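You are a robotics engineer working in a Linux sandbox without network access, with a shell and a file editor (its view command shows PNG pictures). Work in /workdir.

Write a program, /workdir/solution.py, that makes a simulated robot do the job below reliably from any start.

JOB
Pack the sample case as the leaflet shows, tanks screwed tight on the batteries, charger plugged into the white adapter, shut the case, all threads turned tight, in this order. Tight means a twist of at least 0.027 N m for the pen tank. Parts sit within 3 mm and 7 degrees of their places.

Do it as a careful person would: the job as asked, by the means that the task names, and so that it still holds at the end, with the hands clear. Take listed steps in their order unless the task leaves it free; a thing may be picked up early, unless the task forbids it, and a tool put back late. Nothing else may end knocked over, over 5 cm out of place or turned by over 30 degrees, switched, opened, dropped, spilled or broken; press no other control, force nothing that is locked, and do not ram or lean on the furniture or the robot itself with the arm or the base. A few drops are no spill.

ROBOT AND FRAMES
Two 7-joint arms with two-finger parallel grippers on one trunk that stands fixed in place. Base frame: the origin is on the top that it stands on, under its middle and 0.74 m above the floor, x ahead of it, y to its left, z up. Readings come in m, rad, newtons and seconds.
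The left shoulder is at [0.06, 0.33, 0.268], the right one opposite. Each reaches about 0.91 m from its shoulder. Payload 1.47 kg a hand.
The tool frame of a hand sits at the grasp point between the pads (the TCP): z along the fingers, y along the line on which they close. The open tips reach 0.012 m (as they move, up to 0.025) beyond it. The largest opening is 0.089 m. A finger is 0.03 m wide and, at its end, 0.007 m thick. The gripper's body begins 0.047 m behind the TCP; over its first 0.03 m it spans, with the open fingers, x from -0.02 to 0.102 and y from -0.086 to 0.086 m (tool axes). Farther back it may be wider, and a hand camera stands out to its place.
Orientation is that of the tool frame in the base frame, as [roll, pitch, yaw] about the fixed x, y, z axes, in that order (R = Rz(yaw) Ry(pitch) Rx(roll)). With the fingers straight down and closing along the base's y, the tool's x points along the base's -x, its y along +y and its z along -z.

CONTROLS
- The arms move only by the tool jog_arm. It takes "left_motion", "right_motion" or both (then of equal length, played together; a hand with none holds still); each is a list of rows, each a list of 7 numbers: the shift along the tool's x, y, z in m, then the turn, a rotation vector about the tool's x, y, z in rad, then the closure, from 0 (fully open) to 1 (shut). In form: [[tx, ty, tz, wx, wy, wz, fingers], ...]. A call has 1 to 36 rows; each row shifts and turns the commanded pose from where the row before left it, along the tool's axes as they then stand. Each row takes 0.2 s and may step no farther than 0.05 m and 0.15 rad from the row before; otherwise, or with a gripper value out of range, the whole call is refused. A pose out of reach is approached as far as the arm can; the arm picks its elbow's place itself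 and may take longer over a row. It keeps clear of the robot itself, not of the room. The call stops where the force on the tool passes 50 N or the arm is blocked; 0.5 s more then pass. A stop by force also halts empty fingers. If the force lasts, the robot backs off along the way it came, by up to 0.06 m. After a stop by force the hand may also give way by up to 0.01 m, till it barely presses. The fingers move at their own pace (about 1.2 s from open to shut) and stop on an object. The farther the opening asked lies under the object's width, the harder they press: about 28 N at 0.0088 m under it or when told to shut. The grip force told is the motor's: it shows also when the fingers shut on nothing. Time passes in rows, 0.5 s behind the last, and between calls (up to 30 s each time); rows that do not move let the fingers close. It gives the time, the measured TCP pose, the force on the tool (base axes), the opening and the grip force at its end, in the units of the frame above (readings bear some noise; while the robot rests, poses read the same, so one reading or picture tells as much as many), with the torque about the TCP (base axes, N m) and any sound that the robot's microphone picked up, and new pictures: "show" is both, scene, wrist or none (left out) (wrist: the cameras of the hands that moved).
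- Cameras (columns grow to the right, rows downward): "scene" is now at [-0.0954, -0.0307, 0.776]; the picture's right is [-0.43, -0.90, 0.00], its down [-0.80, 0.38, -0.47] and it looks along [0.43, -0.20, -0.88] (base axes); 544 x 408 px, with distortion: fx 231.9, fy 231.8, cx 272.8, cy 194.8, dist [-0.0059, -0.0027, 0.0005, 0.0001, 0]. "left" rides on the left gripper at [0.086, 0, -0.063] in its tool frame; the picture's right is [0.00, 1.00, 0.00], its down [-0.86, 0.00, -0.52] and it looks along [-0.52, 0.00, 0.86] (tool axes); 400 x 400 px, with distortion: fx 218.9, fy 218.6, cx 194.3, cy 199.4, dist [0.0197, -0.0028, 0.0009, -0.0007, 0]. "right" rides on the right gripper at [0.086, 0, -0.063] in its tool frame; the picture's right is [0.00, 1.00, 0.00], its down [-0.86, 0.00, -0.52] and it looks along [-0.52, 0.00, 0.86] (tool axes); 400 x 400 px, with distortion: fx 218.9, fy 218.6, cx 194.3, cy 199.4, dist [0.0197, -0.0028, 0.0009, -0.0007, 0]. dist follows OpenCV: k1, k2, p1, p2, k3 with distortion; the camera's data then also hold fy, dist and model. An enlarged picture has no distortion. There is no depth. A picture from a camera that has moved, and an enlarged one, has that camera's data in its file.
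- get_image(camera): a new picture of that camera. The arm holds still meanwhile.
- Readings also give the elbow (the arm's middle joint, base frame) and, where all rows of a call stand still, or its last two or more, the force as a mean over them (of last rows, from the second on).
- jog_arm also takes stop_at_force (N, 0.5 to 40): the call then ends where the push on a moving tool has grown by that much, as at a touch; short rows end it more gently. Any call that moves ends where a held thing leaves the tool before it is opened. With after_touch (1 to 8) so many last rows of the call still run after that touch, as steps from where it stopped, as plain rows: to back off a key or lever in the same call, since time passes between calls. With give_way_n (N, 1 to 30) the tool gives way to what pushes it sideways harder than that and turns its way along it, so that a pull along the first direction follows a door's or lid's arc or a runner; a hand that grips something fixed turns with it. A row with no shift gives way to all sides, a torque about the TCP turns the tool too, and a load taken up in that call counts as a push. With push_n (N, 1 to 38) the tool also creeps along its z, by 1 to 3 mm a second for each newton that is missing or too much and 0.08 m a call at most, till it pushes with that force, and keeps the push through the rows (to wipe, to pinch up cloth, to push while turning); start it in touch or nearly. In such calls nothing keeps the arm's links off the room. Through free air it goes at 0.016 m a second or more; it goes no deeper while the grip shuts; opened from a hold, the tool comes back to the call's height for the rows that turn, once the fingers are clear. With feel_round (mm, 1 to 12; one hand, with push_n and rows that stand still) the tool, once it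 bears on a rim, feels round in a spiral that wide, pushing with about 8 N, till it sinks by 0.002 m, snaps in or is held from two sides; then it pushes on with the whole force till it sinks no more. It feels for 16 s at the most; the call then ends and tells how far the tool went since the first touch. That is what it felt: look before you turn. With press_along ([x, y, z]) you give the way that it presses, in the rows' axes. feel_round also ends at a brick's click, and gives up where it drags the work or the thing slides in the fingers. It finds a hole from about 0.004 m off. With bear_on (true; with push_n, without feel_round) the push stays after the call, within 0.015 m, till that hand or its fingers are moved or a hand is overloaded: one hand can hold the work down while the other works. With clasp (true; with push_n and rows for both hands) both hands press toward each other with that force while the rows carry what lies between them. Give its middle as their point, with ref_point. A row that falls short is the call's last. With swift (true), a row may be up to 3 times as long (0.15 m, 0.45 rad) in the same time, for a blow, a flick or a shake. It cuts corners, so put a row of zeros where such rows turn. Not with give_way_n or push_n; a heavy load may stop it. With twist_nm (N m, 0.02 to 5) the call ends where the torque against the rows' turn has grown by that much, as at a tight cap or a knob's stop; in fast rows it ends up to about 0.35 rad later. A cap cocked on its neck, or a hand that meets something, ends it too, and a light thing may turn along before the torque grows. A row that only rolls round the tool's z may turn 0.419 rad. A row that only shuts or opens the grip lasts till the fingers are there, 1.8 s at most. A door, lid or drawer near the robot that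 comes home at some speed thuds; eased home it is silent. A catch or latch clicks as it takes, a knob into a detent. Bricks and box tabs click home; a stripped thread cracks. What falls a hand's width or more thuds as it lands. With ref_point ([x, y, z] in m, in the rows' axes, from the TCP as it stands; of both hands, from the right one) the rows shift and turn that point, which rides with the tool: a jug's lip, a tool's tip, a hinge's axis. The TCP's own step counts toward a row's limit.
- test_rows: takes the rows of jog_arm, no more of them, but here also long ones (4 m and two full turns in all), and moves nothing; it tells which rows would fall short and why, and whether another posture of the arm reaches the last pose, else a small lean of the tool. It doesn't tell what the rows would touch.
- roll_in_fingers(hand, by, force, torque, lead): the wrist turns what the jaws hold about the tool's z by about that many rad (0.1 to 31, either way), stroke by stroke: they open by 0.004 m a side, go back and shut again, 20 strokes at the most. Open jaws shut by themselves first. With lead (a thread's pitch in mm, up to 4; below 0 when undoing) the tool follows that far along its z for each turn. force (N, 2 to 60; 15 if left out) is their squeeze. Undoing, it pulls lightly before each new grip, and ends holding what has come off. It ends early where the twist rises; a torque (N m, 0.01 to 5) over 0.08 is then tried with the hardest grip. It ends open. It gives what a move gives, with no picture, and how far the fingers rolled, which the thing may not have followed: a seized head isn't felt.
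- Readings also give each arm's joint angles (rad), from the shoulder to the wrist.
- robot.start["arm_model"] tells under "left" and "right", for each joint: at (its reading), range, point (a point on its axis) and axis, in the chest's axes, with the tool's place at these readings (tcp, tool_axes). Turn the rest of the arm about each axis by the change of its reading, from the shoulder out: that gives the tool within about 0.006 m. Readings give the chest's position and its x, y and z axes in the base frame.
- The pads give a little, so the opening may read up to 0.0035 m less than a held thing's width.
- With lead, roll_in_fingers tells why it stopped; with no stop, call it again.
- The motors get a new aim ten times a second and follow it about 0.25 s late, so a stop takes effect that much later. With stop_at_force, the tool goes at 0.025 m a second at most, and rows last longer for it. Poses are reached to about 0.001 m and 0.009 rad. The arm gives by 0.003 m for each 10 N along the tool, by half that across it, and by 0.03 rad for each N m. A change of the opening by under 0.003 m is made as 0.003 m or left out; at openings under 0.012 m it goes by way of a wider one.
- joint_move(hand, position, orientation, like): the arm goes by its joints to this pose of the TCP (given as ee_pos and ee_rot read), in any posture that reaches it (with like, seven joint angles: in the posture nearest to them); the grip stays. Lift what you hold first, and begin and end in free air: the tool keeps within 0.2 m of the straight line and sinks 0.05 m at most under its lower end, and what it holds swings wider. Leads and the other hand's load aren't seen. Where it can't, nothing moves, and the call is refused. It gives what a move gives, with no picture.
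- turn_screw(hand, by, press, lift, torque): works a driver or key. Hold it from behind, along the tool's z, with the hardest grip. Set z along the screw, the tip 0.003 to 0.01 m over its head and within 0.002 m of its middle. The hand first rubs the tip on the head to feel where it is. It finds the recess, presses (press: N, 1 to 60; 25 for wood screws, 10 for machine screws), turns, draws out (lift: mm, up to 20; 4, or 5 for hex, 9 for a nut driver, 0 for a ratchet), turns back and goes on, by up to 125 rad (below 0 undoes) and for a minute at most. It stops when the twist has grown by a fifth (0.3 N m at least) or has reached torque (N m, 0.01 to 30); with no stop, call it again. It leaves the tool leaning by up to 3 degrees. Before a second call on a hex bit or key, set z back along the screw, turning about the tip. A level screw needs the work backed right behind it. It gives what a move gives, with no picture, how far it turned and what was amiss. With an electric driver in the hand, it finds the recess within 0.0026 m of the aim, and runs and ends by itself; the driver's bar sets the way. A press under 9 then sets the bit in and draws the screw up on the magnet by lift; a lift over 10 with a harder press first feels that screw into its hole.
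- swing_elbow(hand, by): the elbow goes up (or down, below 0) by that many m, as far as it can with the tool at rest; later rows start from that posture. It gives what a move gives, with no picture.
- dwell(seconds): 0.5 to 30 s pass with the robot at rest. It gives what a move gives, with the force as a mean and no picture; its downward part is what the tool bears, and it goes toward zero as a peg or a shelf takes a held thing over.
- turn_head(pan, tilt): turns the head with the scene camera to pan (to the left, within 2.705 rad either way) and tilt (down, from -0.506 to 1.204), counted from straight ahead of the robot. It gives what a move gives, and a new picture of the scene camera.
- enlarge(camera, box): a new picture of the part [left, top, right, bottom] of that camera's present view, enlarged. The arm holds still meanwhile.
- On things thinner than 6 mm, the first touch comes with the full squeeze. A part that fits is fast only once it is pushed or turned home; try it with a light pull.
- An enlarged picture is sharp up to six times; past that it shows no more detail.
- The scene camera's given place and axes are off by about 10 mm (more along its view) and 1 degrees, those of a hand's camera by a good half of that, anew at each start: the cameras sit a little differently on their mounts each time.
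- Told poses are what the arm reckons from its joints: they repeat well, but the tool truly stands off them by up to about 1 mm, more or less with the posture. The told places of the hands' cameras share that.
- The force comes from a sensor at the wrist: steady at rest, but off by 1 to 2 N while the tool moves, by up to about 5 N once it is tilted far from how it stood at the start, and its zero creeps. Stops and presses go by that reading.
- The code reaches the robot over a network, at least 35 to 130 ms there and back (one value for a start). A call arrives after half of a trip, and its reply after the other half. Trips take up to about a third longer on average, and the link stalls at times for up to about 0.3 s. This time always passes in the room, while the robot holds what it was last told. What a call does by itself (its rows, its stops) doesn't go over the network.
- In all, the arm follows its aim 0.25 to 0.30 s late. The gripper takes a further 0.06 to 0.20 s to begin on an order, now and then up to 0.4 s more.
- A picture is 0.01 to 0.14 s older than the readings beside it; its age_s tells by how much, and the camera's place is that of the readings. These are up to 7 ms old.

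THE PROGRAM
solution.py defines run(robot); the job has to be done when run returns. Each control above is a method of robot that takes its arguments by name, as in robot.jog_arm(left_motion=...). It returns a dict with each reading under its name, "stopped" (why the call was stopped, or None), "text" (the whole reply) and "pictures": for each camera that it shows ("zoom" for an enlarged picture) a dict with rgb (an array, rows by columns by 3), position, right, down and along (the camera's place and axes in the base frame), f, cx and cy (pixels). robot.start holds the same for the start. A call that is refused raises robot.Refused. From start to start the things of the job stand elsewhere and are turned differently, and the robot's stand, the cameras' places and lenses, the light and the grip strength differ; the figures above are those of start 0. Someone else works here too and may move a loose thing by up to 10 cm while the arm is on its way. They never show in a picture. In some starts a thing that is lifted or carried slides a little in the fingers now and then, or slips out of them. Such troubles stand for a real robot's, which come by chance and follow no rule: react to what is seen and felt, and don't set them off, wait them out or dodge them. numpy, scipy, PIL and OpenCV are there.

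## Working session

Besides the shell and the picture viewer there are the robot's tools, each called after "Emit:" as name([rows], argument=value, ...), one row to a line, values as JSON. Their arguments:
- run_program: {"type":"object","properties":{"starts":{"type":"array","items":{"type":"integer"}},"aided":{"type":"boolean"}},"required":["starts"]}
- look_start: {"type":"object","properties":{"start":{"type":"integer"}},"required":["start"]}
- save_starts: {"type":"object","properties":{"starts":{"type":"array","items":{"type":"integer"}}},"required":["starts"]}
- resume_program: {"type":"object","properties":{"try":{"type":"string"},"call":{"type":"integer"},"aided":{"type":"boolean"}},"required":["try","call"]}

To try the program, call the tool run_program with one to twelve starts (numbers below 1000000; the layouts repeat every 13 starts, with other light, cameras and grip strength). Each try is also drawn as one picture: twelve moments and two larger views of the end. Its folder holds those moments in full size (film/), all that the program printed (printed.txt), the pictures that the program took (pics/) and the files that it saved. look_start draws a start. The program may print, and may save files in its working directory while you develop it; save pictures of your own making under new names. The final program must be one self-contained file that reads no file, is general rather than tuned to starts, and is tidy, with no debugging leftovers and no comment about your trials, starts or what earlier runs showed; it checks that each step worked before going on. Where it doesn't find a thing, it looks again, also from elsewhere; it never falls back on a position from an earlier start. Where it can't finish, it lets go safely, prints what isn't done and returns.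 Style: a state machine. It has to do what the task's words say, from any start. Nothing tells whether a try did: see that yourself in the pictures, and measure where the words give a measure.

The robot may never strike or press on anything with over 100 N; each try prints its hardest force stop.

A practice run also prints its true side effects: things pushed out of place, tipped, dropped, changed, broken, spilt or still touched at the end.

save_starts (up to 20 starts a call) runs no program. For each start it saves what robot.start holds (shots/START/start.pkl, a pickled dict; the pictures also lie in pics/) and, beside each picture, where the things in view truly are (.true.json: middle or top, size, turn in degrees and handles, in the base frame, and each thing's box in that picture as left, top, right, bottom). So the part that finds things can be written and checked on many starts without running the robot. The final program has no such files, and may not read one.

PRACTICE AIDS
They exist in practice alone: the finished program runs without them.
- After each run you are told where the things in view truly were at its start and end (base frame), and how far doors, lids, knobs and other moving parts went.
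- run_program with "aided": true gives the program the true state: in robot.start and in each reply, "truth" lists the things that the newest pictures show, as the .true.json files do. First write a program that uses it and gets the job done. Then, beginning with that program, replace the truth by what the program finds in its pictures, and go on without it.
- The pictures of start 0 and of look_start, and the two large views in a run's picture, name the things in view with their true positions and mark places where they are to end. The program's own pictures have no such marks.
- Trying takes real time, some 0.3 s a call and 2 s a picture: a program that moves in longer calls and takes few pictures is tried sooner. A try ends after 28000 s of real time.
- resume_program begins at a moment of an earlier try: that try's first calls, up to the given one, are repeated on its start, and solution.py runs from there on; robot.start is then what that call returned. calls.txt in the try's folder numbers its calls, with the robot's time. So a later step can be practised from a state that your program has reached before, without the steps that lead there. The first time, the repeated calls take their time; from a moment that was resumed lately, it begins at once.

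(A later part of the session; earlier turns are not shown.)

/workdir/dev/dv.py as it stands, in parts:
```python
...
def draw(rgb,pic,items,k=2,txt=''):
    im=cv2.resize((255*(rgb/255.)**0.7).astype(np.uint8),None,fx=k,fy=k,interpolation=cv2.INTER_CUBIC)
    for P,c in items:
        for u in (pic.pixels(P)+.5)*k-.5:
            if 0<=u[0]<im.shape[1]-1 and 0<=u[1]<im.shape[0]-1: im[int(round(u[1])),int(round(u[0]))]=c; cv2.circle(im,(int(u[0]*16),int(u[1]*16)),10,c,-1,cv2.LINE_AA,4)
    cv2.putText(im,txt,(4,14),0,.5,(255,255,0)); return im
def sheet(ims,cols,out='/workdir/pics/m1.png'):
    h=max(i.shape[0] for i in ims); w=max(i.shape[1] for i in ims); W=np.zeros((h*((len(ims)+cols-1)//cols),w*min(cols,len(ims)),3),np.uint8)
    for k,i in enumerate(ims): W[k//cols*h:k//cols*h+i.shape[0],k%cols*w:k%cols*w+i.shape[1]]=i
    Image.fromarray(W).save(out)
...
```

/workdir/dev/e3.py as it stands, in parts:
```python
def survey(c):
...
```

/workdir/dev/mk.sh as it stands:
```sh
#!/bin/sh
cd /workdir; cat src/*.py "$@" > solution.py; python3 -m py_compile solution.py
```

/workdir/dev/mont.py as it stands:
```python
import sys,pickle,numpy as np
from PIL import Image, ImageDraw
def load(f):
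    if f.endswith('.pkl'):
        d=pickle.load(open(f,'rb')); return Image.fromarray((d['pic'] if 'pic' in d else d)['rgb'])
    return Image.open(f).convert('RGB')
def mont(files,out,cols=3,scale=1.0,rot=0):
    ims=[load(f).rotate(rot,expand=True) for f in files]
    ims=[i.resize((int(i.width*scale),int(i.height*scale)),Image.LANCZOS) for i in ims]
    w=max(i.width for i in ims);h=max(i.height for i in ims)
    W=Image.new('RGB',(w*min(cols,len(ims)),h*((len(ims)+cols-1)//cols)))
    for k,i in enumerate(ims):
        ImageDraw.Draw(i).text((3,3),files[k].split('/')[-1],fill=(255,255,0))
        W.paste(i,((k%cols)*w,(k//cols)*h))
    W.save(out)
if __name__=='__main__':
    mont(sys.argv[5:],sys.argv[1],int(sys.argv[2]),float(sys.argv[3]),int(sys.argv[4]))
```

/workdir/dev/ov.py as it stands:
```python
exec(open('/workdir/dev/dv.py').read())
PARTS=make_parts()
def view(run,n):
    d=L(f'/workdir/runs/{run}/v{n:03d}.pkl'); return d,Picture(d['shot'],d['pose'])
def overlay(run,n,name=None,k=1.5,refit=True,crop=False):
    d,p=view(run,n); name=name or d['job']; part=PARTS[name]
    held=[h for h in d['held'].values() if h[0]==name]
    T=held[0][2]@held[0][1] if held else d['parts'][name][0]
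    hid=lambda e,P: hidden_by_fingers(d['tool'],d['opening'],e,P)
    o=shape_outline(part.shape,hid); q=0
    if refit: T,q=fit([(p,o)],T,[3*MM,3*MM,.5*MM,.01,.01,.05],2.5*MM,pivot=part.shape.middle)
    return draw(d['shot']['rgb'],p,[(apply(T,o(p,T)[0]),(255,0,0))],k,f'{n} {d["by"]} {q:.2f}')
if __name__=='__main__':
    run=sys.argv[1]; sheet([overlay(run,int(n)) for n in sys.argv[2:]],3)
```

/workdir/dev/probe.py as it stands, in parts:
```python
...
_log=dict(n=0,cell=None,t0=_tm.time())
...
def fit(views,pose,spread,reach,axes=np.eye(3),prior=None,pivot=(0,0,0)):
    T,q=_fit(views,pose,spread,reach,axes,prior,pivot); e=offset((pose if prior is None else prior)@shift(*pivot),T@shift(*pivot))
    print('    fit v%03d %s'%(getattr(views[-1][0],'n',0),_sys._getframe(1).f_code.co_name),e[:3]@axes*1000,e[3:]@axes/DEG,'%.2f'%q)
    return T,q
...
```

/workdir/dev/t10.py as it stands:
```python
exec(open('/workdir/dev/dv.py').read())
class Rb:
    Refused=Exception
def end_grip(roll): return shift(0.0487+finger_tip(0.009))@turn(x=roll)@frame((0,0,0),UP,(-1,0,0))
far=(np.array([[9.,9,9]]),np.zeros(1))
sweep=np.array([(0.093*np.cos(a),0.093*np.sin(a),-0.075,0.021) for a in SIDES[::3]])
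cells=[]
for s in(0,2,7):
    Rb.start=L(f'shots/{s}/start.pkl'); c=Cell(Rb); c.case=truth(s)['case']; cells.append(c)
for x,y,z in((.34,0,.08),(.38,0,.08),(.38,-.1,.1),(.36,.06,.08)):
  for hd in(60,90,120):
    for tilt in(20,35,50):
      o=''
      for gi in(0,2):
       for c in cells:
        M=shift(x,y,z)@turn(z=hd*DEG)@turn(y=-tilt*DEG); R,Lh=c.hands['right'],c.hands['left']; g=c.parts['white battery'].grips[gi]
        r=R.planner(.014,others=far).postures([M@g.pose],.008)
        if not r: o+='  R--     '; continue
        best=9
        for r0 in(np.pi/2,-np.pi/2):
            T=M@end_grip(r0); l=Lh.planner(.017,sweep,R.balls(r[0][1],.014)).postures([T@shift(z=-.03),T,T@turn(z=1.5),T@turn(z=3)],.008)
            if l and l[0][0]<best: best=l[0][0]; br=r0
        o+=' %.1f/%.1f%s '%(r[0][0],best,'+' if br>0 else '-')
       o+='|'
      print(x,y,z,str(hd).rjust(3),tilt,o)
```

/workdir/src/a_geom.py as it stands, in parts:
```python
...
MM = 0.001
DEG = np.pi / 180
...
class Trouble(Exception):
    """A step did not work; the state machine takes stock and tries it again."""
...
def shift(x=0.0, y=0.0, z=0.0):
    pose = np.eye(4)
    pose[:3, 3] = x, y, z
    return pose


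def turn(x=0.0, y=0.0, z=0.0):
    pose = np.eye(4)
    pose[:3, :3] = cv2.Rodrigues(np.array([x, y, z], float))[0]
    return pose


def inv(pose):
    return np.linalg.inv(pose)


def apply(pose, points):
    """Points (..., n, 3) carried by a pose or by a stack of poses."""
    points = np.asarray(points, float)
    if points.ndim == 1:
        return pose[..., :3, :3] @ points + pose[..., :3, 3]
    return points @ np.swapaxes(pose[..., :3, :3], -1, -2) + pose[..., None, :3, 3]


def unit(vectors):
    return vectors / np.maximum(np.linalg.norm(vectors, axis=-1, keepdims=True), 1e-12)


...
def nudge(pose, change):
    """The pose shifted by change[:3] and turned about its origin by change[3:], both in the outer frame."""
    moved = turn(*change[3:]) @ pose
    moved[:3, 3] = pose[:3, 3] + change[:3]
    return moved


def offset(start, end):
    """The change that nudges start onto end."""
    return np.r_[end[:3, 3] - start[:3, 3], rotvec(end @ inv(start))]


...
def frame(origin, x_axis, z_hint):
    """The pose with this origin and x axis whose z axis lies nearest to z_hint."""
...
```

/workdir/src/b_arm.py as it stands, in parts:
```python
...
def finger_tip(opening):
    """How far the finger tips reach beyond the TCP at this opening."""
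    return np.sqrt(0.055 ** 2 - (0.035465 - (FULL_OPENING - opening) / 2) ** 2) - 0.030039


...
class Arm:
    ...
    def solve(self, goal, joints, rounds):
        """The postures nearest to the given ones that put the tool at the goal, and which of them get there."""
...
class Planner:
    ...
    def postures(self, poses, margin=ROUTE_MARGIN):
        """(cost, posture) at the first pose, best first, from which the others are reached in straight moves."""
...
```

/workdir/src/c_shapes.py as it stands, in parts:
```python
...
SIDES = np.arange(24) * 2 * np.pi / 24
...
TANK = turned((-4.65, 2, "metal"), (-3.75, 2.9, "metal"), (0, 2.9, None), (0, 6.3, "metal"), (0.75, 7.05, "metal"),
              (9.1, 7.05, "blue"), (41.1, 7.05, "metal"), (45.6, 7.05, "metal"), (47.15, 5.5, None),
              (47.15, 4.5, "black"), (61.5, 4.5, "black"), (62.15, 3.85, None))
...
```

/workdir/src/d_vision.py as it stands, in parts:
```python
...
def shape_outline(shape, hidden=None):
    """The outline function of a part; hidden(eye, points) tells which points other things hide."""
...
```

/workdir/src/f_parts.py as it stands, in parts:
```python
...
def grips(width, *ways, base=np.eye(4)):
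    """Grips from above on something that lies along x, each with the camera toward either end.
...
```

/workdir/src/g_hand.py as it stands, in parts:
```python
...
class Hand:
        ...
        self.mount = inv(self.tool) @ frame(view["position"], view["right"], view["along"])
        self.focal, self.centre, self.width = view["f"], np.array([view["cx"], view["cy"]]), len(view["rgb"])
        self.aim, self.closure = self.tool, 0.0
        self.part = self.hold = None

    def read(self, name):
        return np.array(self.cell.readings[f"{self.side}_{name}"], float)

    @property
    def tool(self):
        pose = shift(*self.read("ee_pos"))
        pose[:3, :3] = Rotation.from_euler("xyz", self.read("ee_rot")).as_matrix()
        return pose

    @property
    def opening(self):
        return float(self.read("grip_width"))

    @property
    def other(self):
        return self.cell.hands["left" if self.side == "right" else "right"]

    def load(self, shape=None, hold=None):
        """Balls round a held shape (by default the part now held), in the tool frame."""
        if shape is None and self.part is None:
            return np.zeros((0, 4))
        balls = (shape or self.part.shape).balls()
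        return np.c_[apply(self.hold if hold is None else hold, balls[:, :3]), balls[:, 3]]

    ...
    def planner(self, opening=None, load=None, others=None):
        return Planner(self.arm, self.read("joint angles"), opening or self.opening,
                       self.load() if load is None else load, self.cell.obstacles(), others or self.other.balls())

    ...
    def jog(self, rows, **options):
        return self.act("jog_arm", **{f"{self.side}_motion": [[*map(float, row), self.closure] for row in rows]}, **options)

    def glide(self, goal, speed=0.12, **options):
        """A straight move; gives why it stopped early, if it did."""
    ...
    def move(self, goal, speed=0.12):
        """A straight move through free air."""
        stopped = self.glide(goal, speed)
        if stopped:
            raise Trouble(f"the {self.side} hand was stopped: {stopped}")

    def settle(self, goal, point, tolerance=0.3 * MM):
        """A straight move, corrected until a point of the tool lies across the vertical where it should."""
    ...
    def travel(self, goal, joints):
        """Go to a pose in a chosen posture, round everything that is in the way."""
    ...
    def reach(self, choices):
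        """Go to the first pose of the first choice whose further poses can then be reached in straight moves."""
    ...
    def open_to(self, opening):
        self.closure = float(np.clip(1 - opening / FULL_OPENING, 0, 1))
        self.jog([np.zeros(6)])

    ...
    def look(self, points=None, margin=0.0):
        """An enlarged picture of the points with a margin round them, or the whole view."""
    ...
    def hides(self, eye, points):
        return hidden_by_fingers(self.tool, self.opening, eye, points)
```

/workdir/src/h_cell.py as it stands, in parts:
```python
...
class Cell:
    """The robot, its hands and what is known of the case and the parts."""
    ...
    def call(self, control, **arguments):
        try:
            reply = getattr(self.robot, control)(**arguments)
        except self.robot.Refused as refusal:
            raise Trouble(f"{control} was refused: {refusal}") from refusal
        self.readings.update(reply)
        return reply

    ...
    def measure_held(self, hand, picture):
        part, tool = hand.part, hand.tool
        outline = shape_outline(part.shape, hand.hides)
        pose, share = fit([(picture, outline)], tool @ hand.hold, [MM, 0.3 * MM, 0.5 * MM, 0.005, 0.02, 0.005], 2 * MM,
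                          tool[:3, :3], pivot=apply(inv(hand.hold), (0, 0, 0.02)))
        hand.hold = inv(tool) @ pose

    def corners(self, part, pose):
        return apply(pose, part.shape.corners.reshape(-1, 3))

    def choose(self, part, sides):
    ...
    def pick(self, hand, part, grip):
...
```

```bash
cd /workdir && sed -i 's/        best=9$/        best=9; br=0/; s/T@turn(z=3)\],.008)/T@turn(z=3)],-.1)/' dev/t10.py && time python3 dev/t10.py
```

```text
0.34 0 0.08  60 20  2.0/2.5-   R--      1.3/2.5- | 0.7/2.5-  1.0/2.5-  0.5/2.5- |
0.34 0 0.08  60 35   R--       R--       R--     | 0.9/0.6-  1.7/0.6-  0.4/0.6- |
0.34 0 0.08  60 50   R--       R--       R--     | 1.5/0.8-   R--      0.5/0.8- |
0.34 0 0.08  90 20  0.4/2.5-  1.2/2.5-  0.6/2.5- | 0.5/2.5-  0.5/2.5-  0.2/2.5- |
0.34 0 0.08  90 35  0.5/0.7-  1.5/0.7-  0.7/0.7- | 0.5/0.7-  0.8/0.7-  0.3/0.7- |
0.34 0 0.08  90 50  1.9/0.8-  2.0/0.8-  2.1/0.8- | 0.5/0.8-  1.2/0.8-  0.3/0.8- |
0.34 0 0.08 120 20  0.3/9.0-  0.3/9.0-  0.5/9.0- | 0.5/9.0-  0.5/9.0-  0.2/9.0- |
0.34 0 0.08 120 35  0.3/5.4-  0.3/5.4-  0.5/5.4- | 0.5/5.4-  0.4/5.4-  0.3/5.4- |
0.34 0 0.08 120 50  1.3/7.3+  1.3/7.3+  1.5/7.3+ | 0.5/7.3+  0.4/7.3+  0.3/7.3+ |
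0.38 0 0.08  60 20  0.6/2.5-  1.2/2.5-  0.7/2.5- | 0.6/2.5-  0.6/2.5-  0.5/2.5- |
0.38 0 0.08  60 35  2.0/0.6-  2.0/0.6-  2.1/0.6- | 0.8/0.6-  0.8/0.6-  0.5/0.6- |
0.38 0 0.08  60 50  2.4/0.6-  2.2/0.6-   R--     | 0.8/0.6-  0.9/0.6-  0.6/0.6- |
0.38 0 0.08  90 20  0.4/2.5-  0.4/2.5-  0.5/2.5- | 0.5/2.5-  0.5/2.5-  0.2/2.5- |
0.38 0 0.08  90 35  0.4/0.8-  0.4/0.8-  0.6/0.8- | 0.5/0.8-  0.5/0.8-  0.2/0.8- |
0.38 0 0.08  90 50  1.7/0.8-  1.7/0.8-  1.8/0.8- | 0.5/0.8-  0.5/0.8-  0.3/0.8- |
0.38 0 0.08 120 20  0.3/3.3-  0.3/3.3-  0.5/3.3- | 0.5/3.3-  0.5/3.3-  0.2/3.3- |
0.38 0 0.08 120 35  0.3/2.4+  0.3/2.4+  0.5/2.4+ | 0.4/2.4+  0.4/2.4+  0.2/2.4+ |
0.38 0 0.08 120 50  1.3/7.4+  1.3/7.4+  1.5/7.4+ | 0.4/7.4+  0.4/7.4+  0.3/7.4+ |
0.38 -0.1 0.1  60 20  0.7/1.3-  0.7/1.3-  0.8/1.3- | 0.6/1.3-  0.6/1.3-  0.3/1.3- |
0.38 -0.1 0.1  60 35  0.9/0.6-  0.9/0.6-  1.4/0.6- | 0.5/0.6-  0.5/0.6-  0.2/0.6- |
0.38 -0.1 0.1  60 50  2.1/0.6-  1.3/0.6-   R--     | 0.7/0.6-  0.7/0.6-  0.5/0.6- |
0.38 -0.1 0.1  90 20  0.3/1.4-  0.3/1.4-  0.5/1.4- | 0.5/1.4-  0.5/1.4-  0.2/1.4- |
0.38 -0.1 0.1  90 35  0.3/0.7-  0.4/0.7-  0.6/0.7- | 0.5/0.7-  0.5/0.7-  0.2/0.7- |
0.38 -0.1 0.1  90 50  0.8/1.2-  0.7/1.2-  0.9/1.2- | 0.5/1.2-  0.5/1.2-  0.3/1.2- |
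0.38 -0.1 0.1 120 20  0.2/1.9-  0.2/3.5-  0.5/1.9- | 0.5/1.9-  0.4/3.5-  0.2/1.9- |
0.38 -0.1 0.1 120 35  0.3/2.1-  0.3/3.8-  0.5/0.9- | 0.4/2.1-  0.4/3.8-  0.2/0.9- |
0.38 -0.1 0.1 120 50  0.4/6.5+  0.4/6.5+  0.6/6.5+ | 0.4/6.5+  0.4/6.5+  0.2/6.5+ |
0.36 0.06 0.08  60 20  1.5/2.5-   R--      1.0/2.5- | 0.8/2.5-  0.9/2.5-  0.6/2.5- |
0.36 0.06 0.08  60 35   R--       R--       R--     | 0.4/0.6-  1.7/0.6-  0.5/0.6- |
0.36 0.06 0.08  60 50   R--       R--       R--     | 0.9/0.8-   R--      0.6/0.8- |
0.36 0.06 0.08  90 20  0.4/2.6-  0.4/2.6-  0.6/2.6- | 0.5/2.6-  0.5/2.6-  0.3/2.6- |
0.36 0.06 0.08  90 35  0.5/0.7-  0.5/0.7-  0.7/0.7- | 0.5/0.7-  0.5/0.7-  0.3/0.7- |
0.36 0.06 0.08  90 50  1.7/0.7-  1.7/0.7-  1.9/0.7- | 0.5/0.7-  0.5/0.7-  0.3/0.7- |
0.36 0.06 0.08 120 20  0.3/9.0-  0.3/9.0-  0.5/9.0- | 0.5/9.0-  0.5/9.0-  0.3/9.0- |
0.36 0.06 0.08 120 35  0.3/8.2-  0.3/8.2-  0.5/8.2- | 0.5/8.2-  0.5/8.2-  0.3/8.2- |
0.36 0.06 0.08 120 50  1.3/9.0-  1.3/9.0-  1.5/9.0- | 0.5/9.0-  0.5/9.0-  0.3/9.0- |
real	0m38.465s
user	0m34.129s
sys	0m4.295s
```

```bash
cd /workdir && cat > src/i_pens.py <<'E'
# ---------------------------------------------------------------- screwing a tank on a battery

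MEETINGS = [shift(x, y, 0.1) @ turn(z=90 * DEG) @ turn(y=-35 * DEG) for x, y in ((0.34, 0.0), (0.37, 0.0), (0.38, -0.1))]
# The left hand on a tank's mouthpiece, its z along the tank and its camera to one side.
END_GRIP = shift(0.0487 + finger_tip(0.009)) @ frame((0, 0, 0), (0, 1, 0), (-1, 0, 0))
CAMERA_SWEEP = np.array([(0.093 * np.cos(angle), 0.093 * np.sin(angle), -0.075, 0.021) for angle in SIDES[::3]])
NO_BALLS = np.full((1, 3), 9.0), np.zeros(1)


def aligned(pose, like):
    """The pose of a round part, rolled about its axis to agree with another."""
    return frame(pose[:3, 3], pose[:3, 0], like[:3, 2])


class PenShop:
    """The right hand holds a battery, the left hand screws a tank on it."""

    def __init__(self, cell):
        self.cell, self.left, self.right = cell, cell.hands["left"], cell.hands["right"]

    def present(self):
        """The right hand brings its part to where the left hand can work on it along its axis."""
        self.right.reach([meeting @ inv(self.right.hold)] for meeting in MEETINGS)
        self.cell.measure_held(self.right, self.right.look(self.cell.corners(self.right.part, self.right.held), 0.012))

    def line_up(self, goal, standoff):
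        poses = [goal @ shift(z=-standoff), goal, goal @ turn(z=1.5), goal @ turn(z=3)]
        found = self.left.planner(load=CAMERA_SWEEP).postures(poses, 4 * MM)
        if not found:
            raise Trouble("the left hand does not get behind the tank")
        self.left.travel(poses[0], found[0][1])

    def sight(self, hand, picture, shape, pose):
        """A held part's pose as one camera sees it."""
        outline = shape_outline(shape, lambda eye, points: self.left.hides(eye, points) | self.right.hides(eye, points))
        return fit([(picture, outline)], pose, [1.5 * MM] * 3 + [0.015] * 3, 2.5 * MM, pivot=shape.middle)

    def hand_over(self):
        """The left hand takes the tank from the right one by its mouthpiece."""
        left, right, tank = self.left, self.right, self.right.part
        self.present()
        left.open_to(0.04)
        self.line_up(right.held @ END_GRIP, 0.03)
        left.move(right.held @ END_GRIP @ shift(z=-0.005))
        pose, share = self.sight(left, left.look(self.cell.corners(tank, right.held), 0.008), TANK, right.held)
        pose = aligned(pose, right.held)
        left.open_to(0.017)
        left.settle(pose @ END_GRIP, apply(inv(END_GRIP), (0.05, 0, 0)))
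        left.open_to(0)
        self.cell.note("left grip", left.opening / MM, left.read("wrist_force"), right.read("wrist_force"))
        left.part, left.hold, right.part = tank, inv(left.tool) @ pose, None
        left.hold[1, 3] = 0
        right.open_to(0.03)
        right.move(right.aim @ shift(z=-0.04))
        self.cell.measure_held(left, left.look(self.cell.corners(tank, left.held), 0.008))
        self.cell.note("hold", offset(inv(END_GRIP), aligned(left.hold, inv(END_GRIP))) * 1000)

    def misfit(self):
        """The nudge about its shoulder that would set the tank squarely on the battery, as both cameras see it."""
        left, right = self.left, self.right
        axis, weights, sums = right.held[:3, 0], np.zeros((6, 6)), np.zeros(6)
        span = np.vstack([apply(right.held, [(-0.03, 0, 0)]), self.cell.corners(left.part, left.held)])
        for hand in (left, right):
            picture = hand.look(span, 0.008)
            (battery, first), (tank, second) = (self.sight(hand, picture, holder.part.shape, holder.held) for holder in (right, left))
            sideways = unit(np.cross(axis, tank[:3, 3] - picture.eye))
            weight = np.eye(6)
            weight[:3, :3] += 30 * np.outer(sideways, sideways)
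            weight[3:, 3:] += 30 * np.outer(np.cross(axis, sideways), np.cross(axis, sideways))
            change = np.r_[battery[:3, 3] - tank[:3, 3], np.cross(tank[:3, 0], battery[:3, 0])]
            self.cell.note("sees", hand.side, change[:3] @ right.held[:3, :3] / MM, change[3:] @ right.held[:3, :3] / DEG)
            weights, sums = weights + weight, sums + weight @ change
        return np.linalg.solve(weights, sums)

    def screw(self):
        left, right = self.left, self.right
        self.present()
        tool = right.held @ END_GRIP
        self.line_up(tool, 0.03)
        left.settle(aligned(right.held, left.held) @ shift(0.008) @ inv(left.hold), left.hold[:3, 3])
        joined = nudge(left.held, self.misfit())
        left.settle(joined @ shift(0.006) @ inv(left.hold), left.hold[:3, 3])
        self.misfit()
        gap = lambda: offset(joined, left.held)[:3] @ joined[:3, :3] / MM
        left.glide(left.aim @ shift(z=0.006), 0.006, stop_at_force=3)
        self.cell.note("touch", gap(), left.read("wrist_force"))
        self.misfit()
        left.jog([(0, 0, 0, 0, 0, 0.15)] * 20, push_n=4)
        left.aim = left.tool
        self.cell.note("turned", gap(), left.read("wrist_force"), left.read("ft_torque"), self.cell.readings["text"][:300])
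        left.move(left.aim @ turn(z=0))
        self.misfit()
        for _ in range(2):
            reply = self.cell.call("roll_in_fingers", hand="left", by=12.0, force=15, torque=0.05, lead=0.7)
            self.cell.note("rolled", gap(), left.read("joint angles")[6], reply["text"][:400], [k for k in reply if k not in self.cell.robot.start])
            right.look(apply(joined, [(-0.015, 0, 0), (0.015, 0, 0)]), 0.008)


E
python3 - <<'E'
p='/workdir/src/g_hand.py'; s=open(p).read()
s=s.replace('''    @property
    def other(self):''','''    @property
    def held(self):
        return self.tool @ self.hold

    @property
    def other(self):''')
open(p,'w').write(s)
s=open('/workdir/dev/e3.py').read(); open('/workdir/dev/sv.py','w').write(s[:s.index('def run')])
E
cat > dev/e4.py <<'E'
def run(robot):
    c=Cell(robot); Lh,Rh=c.hands['left'],c.hands['right']; survey(c); S=PenShop(c)
    p=c.parts['tank 1']; _log['job']=p.name; c.pick(Rh,p,p.grips[0]); S.hand_over()
    p=c.parts['purple battery']; _log['job']=p.name; h,g=c.choose(p,['right']); c.pick(h,p,g); S.screw()
E
dev/mk.sh dev/probe.py dev/sv.py dev/e4.py
```

```text
(no output)
```

Emit:
run_program(starts=[3], aided=true)

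```text
start 3: the program ran to its end; ended at 159 s after 90 calls; force stops 0; side effects: sc battery purple is still touched; picture: runs/016_start3/film.png
truly, at the start (base frame, m): sample case middle [0.281, -0.243, 0.013], turned 84.0 degrees; white pen battery middle [0.332, -0.58, 0.02], turned 152.0 degrees; purple pen battery middle [0.288, -0.557, 0.02], turned 152.0 degrees; tobacco sample bottle middle [0.167, -0.549, 0.02], turned -118.0 degrees; menthol sample bottle middle [0.214, -0.461, 0.02], turned -118.0 degrees; vanilla sample bottle middle [0.143, -0.593, 0.02], turned -118.0 degrees; cherry sample bottle middle [0.19, -0.505, 0.02], turned -118.0 degrees; white mains adapter middle [0.162, -0.039, 0.02], turned 92.0 degrees; car adapter middle [0.153, 0.06, 0.02], turned -178.0 degrees; spare coil middle [0.221, 0.039, 0.02], turned 92.0 degrees; spare coil middle [0.22, 0.079, 0.02], turned 92.0 degrees; spare coil middle [0.218, 0.119, 0.02], turned 92.0 degrees; seal tin middle [0.307, 0.097, 0.014], turned 92.0 degrees; pen tank middle [0.356, -0.013, 0.02], turned -178.0 degrees; pen tank middle [0.306, -0.015, 0.02], turned -178.0 degrees; plug-in charger middle [0.236, -0.036, 0.02], turned 92.0 degrees
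truly, at the end (base frame, m): sample case middle [0.281, -0.243, 0.013], turned 84.0 degrees; white pen battery middle [0.332, -0.58, 0.02], turned 152.0 degrees; purple pen battery middle [0.34, -0.035, 0.075], turned 180.0 degrees; white mains adapter middle [0.162, -0.039, 0.02], turned 92.0 degrees; car adapter middle [0.153, 0.06, 0.02], turned -178.0 degrees; spare coil middle [0.221, 0.039, 0.02], turned 92.0 degrees; spare coil middle [0.22, 0.079, 0.02], turned 92.0 degrees; spare coil middle [0.218, 0.119, 0.02], turned 92.0 degrees; seal tin middle [0.307, 0.097, 0.014], turned 92.0 degrees; pen tank middle [0.34, 0.021, 0.116], turned 1.0 degrees; pen tank middle [0.306, -0.015, 0.02], turned -178.0 degrees; plug-in charger middle [0.236, -0.036, 0.02], turned 92.0 degrees; parts board middle [0.249, 0.04, 0.009], turned 92.0 degrees; sample case lid middle [0.16, -0.229, 0.112], turned to 100.0 degrees (shut 0.0, open 100.0)
truly, parts that move: sample case lid turns from 0 (shut) to 100 (open) degrees: 100 at the start, 100 to 100 on the way, 100 at the end
.33 -0.76] [ 1.06  0.48 -0.69] 0.56
    sees right [-6.56  0.84 -6.56] [0.13 4.68 0.63]
    [80] stop jog_arm: stopped in row 5 (left hand): the force on the tool changed by as much as was asked; the commanded pose now lies on the row's line, as far along as th
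    touch [ 2.16  0.55 -0.14] [ 1.3  0.4 -0.2]
    fit v022 sight [-0.98 -0.4  -0.22] [-0.23 -0.11  0.23] 0.81
    fit v022 sight [ 0.04 -0.61 -0.65] [ 0.25  1.33 -2.16] 0.83
    sees left [-1.28  0.27  0.07] [ 0.02 -0.16  3.54]
    fit v023 sight [-1.13  0.37 -2.14] [-1.81  0.98 -1.32] 0.80
    fit v023 sight [ 0.12 -0.09 -0.43] [ 0.85  0.14 -0.1 ] 0.90
    sees right [-2.35  0.32 -2.62] [ 0.03  2.01 -0.73]
    turned [-0.36  1.24 -0.11] [1.2 3.7 2. ] [-0.1  -0.03 -0.06] t: 95.4
left_ee_pos: [0.3409, 0.0576, 0.1426]
left_ee_rot: [2.199, 0.123, 0.078]
left_wrist_force: [1.2, 3.7, 2.0]
left_ft_torque: [-0.1, -0.03, -0.06]
left_grip_width: 0.0092
left_finger_force: 28.3
left_joint angles: [-0.136, -0.246, 0.541, 2.735, 1.529, 0.965, -0.644]
left_elbow: [0.0359, 0.2988,
    fit v024 sight [-2.47  1.16  1.13] [-0.28 -0.18  0.47] 0.70
    fit v024 sight [-0.02 -0.15 -0.46] [ 0.94 -0.78  1.26] 0.85
    sees left [0.86 3.67 0.44] [-0.01  0.49 -0.92]
    fit v025 sight [-1.07 -0.01 -1.28] [-1.74  0.78 -1.09] 0.75
    fit v025 sight [ 0.18  0.17 -0.41] [ 0.68  0.13 -0.31] 0.83
    sees right [-1.83  0.26 -1.83] [ 0.01  1.71 -0.93]
    rolled [-0.98  1.45  0.01] -0.079 t: 145.6
left_ee_pos: [0.3403, 0.0572, 0.1421]
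left_ee_rot: [2.33, 0.564, 0.462]
left_wrist_force: [0.4, -0.1, -0.6]
left_mean force: [0.48, -0.2, -0.72]
left_ft_torque: [-0.12, -0.07, -0.02]
left_grip_width: 0.0149
left_finger_force: 0.0
left_joint angles: [0.115, -0.22, 0.302, 2.738, 1.513, 0.904, -0.079]
left_elbow: [0.0432, 0.3161, 0.5648]
right_ee_pos: [0.3402, -0.0362, 0.102]
right_ee_rot: [ ['left_mean force', 'right_mean force', 'fingers rolled', 'strokes']
    [89] stop roll_in_fingers: the twist at the wrist rose to the torque asked for
    rolled [-1.74  1.22 -0.12] 0.218 t: 159.1
left_ee_pos: [0.3407, 0.0569, 0.1412]
left_ee_rot: [2.508, 0.772, 0.747]
left_wrist_force: [0.5, -0.1, -0.7]
left_mean force: [0.48, -0.04, -0.62]
left_ft_torque: [-0.15, -0.06, -0.04]
left_grip_width: 0.0149
left_finger_force: 0.1
left_joint angles: [0.122, -0.211, 0.288, 2.737, 1.511, 0.908, 0.218]
left_elbow: [0.0461, 0.3169, 0.5649]
right_ee_pos: [0.3402, -0.0362, 0.102]
right_ee_rot: ['left_mean force', 'right_mean force', 'fingers rolled', 'strokes']
```

```bash
cd /workdir && grep -v "^left_\|^right_" runs/016_start3/printed.txt | cut -c1-120 | sed -n 6,30p; tail -12 runs/016_start3/calls.txt; python3 - <<'E'
exec(open('/workdir/dev/ov.py').read().split("if __name__")[0])
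ims=[]
for n in(12,13,14,18,19,24,25,26,27):
    d,p=view('016_start3',n); ims.append(draw(d['shot']['rgb'],p,[],1.25,f"{n} {d['by']} {d['side']}"))
sheet(ims,3)
E
```

```text
    fit v010 measure_resting [ 0.14 -0.02  0.18] [-0.   -0.1  -0.04] 0.90
    fit v012 measure_held [-0.35  0.05 -0.11] [ 0.02  0.17 -0.05] 0.88
    fit v013 sight [-1.27  1.33  0.55] [-0.26 -0.09  0.36] 0.99
    left grip 9.2 [ 0.5 -0.1 -0.4] [-0.3  0.2 -0.4]
    fit v014 measure_held [-1.27  0.1   0.91] [-0.08  0.66  0.03] 0.87
    hold [-0.39  0.18  1.1  -2.66 11.04  0.01]
    fit v015 measure_resting [ 0.35 -0.25  0.05] [-0.05  0.05 -0.34] 0.87
    fit v017 measure_held [ 0.01 -0.03  0.03] [ 0.04  1.8  -0.06] 0.88
    fit v018 sight [-0.09 -0.21 -0.12] [-0.17  0.01  0.08] 0.85
    fit v018 sight [-2.08  2.56  1.58] [ 0.93 -1.73  2.2 ] 0.76
    sees left [-11.65  -0.93   0.48] [-0.01  0.91 -2.91]
    fit v019 sight [-2.7  0.6 -2. ] [-0.98  1.75 -2.19] 0.73
    fit v019 sight [-1.05 -0.01 -1.11] [ 0.73  0.93 -1.39] 0.60
    sees right [-8.47 -1.6  -1.57] [ 0.05  1.52 -1.31]
    fit v020 sight [-0.37 -0.07 -0.07] [-0.15  0.14  0.21] 0.85
    fit v020 sight [-1.9   2.45  1.55] [ 0.69 -1.77  2.11] 0.74
    sees left [-7.92  1.77  0.31] [-0.   -0.05 -1.89]
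    fit v021 sight [-1.04  0.7  -4.65] [-4.51  0.56 -0.81] 0.85
    fit v021 sight [-0.92 -0.33 -0.76] [ 1.06  0.48 -0.69] 0.56
    sees right [-6.56  0.84 -6.56] [0.13 4.68 0.63]
    [80] stop jog_arm: stopped in row 5 (left hand): the force on the tool changed by as much as was asked; the commande
    touch [ 2.16  0.55 -0.14] [ 1.3  0.4 -0.2]
    fit v022 sight [-0.98 -0.4  -0.22] [-0.23 -0.11  0.23] 0.81
    fit v022 sight [ 0.04 -0.61 -0.65] [ 0.25  1.33 -2.16] 0.83
    sees left [-1.28  0.27  0.07] [ 0.02 -0.16  3.54]
79 88.7 s enlarge
80 90.5 s jog_arm
81 90.6 s enlarge
82 90.7 s enlarge
83 95.4 s jog_arm
84 96.3 s jog_arm
85 96.4 s enlarge
86 96.5 s enlarge
87 145.6 s roll_in_fingers
88 145.7 s enlarge
89 159.1 s roll_in_fingers
90 159.2 s enlarge
```

View /workdir/pics/m1.png

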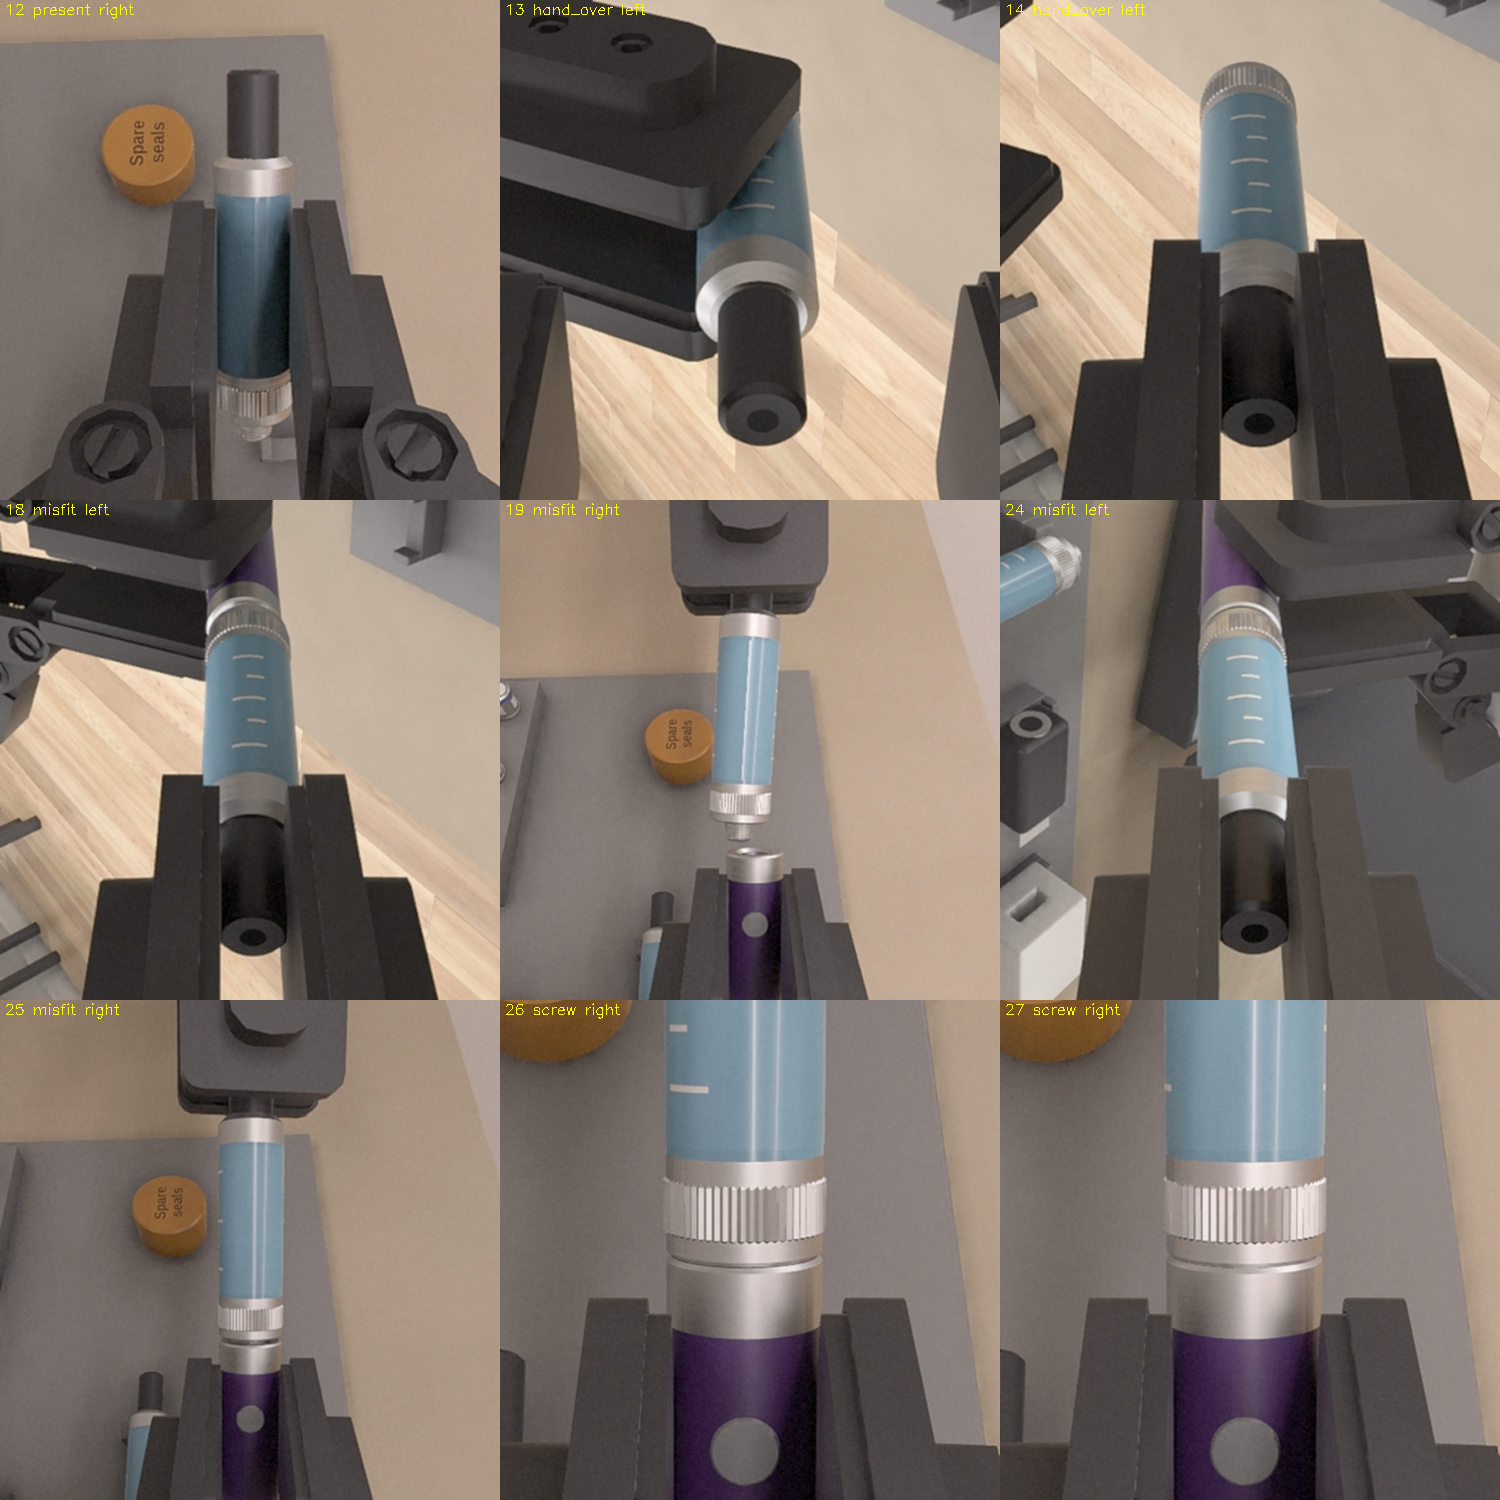

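```bash
cd /workdir
cat > solution.py <<'E'
import numpy as np, pickle
def run(robot):
    def show(tag,r):
        print(tag,r['t'],r['stopped'],r['left_ee_pos'],r['left_joint angles'][6],r['left_ft_torque'],r['right_ft_torque'],r['left_grip_width'],{k:r[k] for k in r if k in('fingers rolled','strokes') or 'sound' in k or 'heard' in k})
        robot.enlarge(camera='right',box=[160,180,230,250])
    for i in range(7):
        r=robot.roll_in_fingers(hand='left',by=3.0,force=15,torque=0.05,lead=0.5); show(i,r)
    print(r['text'][-500:])
    for tq in(0.06,0.075):
        r=robot.roll_in_fingers(hand='left',by=3.0,force=15,torque=tq,lead=0.5); show(tq,r)
E
python3 -c "
import json;print(json.load(open('/workdir/runs/016_start3/pics/'+sorted(__import__('os').listdir('/workdir/runs/016_start3/pics'))[-2])))"
```

```text
{'position': [0.3407, -0.0484, 0.208], 'right': [1.0, -0.0018, -0.0015], 'down': [-0.0023, -0.8767, -0.4809], 'along': [-0.0004, 0.4809, -0.8767], 'f': 1081.4, 'cx': 169.2, 'cy': 145.1, 'age_s': 0.049}
```

Emit:
resume_program(try="016_start3", call=86, aided=true)

```text
start 3: the program ran to its end; ended at 245 s after 18 calls; force stops 0; side effects: sc battery purple is still touched; picture: runs/017_start3/film.png
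truly, at the start (base frame, m): sample case middle [0.281, -0.243, 0.013], turned 84.0 degrees; white pen battery middle [0.332, -0.58, 0.02], turned 152.0 degrees; purple pen battery middle [0.288, -0.557, 0.02], turned 152.0 degrees; tobacco sample bottle middle [0.167, -0.549, 0.02], turned -118.0 degrees; menthol sample bottle middle [0.214, -0.461, 0.02], turned -118.0 degrees; vanilla sample bottle middle [0.143, -0.593, 0.02], turned -118.0 degrees; cherry sample bottle middle [0.19, -0.505, 0.02], turned -118.0 degrees; white mains adapter middle [0.162, -0.039, 0.02], turned 92.0 degrees; car adapter middle [0.153, 0.06, 0.02], turned -178.0 degrees; spare coil middle [0.221, 0.039, 0.02], turned 92.0 degrees; spare coil middle [0.22, 0.079, 0.02], turned 92.0 degrees; spare coil middle [0.218, 0.119, 0.02], turned 92.0 degrees; seal tin middle [0.307, 0.097, 0.014], turned 92.0 degrees; pen tank middle [0.356, -0.013, 0.02], turned -178.0 degrees; pen tank middle [0.306, -0.015, 0.02], turned -178.0 degrees; plug-in charger middle [0.236, -0.036, 0.02], turned 92.0 degrees
truly, at the end (base frame, m): sample case middle [0.281, -0.243, 0.013], turned 84.0 degrees; white pen battery middle [0.332, -0.58, 0.02], turned 152.0 degrees; purple pen battery middle [0.34, -0.035, 0.075], turned 180.0 degrees; white mains adapter middle [0.162, -0.039, 0.02], turned 92.0 degrees; car adapter middle [0.153, 0.06, 0.02], turned -178.0 degrees; spare coil middle [0.221, 0.039, 0.02], turned 92.0 degrees; spare coil middle [0.22, 0.079, 0.02], turned 92.0 degrees; spare coil middle [0.218, 0.119, 0.02], turned 92.0 degrees; seal tin middle [0.307, 0.097, 0.014], turned 92.0 degrees; pen tank middle [0.34, 0.021, 0.116], turned 1.0 degrees; pen tank middle [0.306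, -0.015, 0.02], turned -178.0 degrees; plug-in charger middle [0.236, -0.036, 0.02], turned 92.0 degrees; parts board middle [0.249, 0.04, 0.009], turned 92.0 degrees; sample case lid middle [0.16, -0.229, 0.112], turned to 100.0 degrees (shut 0.0, open 100.0)
truly, parts that move: sample case lid turns from 0 (shut) to 100 (open) degrees: 100 at the start, 100 to 100 on the way, 100 at the end
0 113.0 None [0.34, 0.058, 0.1426] -1.546 [-0.11, -0.08, -0.02] [0.05, -0.01, -0.02] 0.0149 {'fingers rolled': 3.002, 'strokes': 3}
1 128.8 None [0.3402, 0.0576, 0.1426] -2.454 [-0.11, -0.06, -0.03] [0.03, -0.02, -0.04] 0.0149 {'fingers rolled': 3.002, 'strokes': 2}
2 151.8 None [0.3401, 0.0575, 0.1427] -2.314 [-0.12, -0.06, -0.05] [0.06, -0.02, -0.03] 0.0149 {'fingers rolled': 3.002, 'strokes': 3}
3 175.4 None [0.3399, 0.0572, 0.1418] -2.176 [-0.12, -0.06, -0.04] [0.08, -0.02, -0.04] 0.0149 {'fingers rolled': 3.002, 'strokes': 3}
4 196.1 the twist at the wrist rose to the torque asked for [0.3398, 0.057, 0.1417] -0.963 [-0.13, -0.07, -0.04] [0.05, 0.0, 0.0] 0.0149 {'fingers rolled': 0.559, 'strokes': 3}
5 208.0 the twist at the wrist rose to the torque asked for [0.3398, 0.0569, 0.1414] -1.119 [-0.15, -0.08, -0.05] [0.09, -0.02, -0.03] 0.0149 {'fingers rolled': 0.017, 'strokes': 2}
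6 220.4 the twist at the wrist rose to the torque asked for [0.3396, 0.057, 0.1409] -1.304 [-0.14, -0.06, -0.05] [0.07, 0.01, 0.0] 0.0149 {'fingers rolled': 0.017, 'strokes': 2}
]
right_wrist_force: [0.0, 0.1, -1.1]
right_mean force: [0.0, 0.07, -1.08]
right_ft_torque: [0.07, 0.01, 0.0]
right_grip_width: 0.0136
right_finger_force: 27.8
right_joint angles: [-0.026, 0.003, 0.463, 2.702, 1.724, 0.915, -2.635]
right_elbow: [0.1089, -0.308, 0.5611]
chest position: [-0.0001, -0.0001, 0.268]
chest axes: [[1.0, 0.0, 0.0], [0.0, 1.0, 0.0], [0.0, 0.0, 1.0]]
head pan, tilt: [-0.593, 1.11]
fingers rolled: 0.017
strokes: 2
stopped: the twist at the wrist rose to the torque asked for
0.06 232.2 the twist at the wrist rose to the torque asked for [0.3397, 0.0567, 0.1408] -1.419 [-0.15, -0.06, -0.05] [0.07, -0.02, -0.03] 0.0149 {'fingers rolled': 0.017, 'strokes': 2}
0.075 244.6 the twist at the wrist rose to the torque asked for [0.3398, 0.057, 0.141] -1.632 [-0.12, -0.05, -0.06] [0.09, -0.02, -0.06] 0.0149 {'fingers rolled': 0.122, 'strokes': 2}
```

```bash
cd /workdir && python3 dev/mont.py pics/m1.png 5 0.8 0 $(ls runs/017_start3/pics/*zoom.png)
```

```text
(no output)
```

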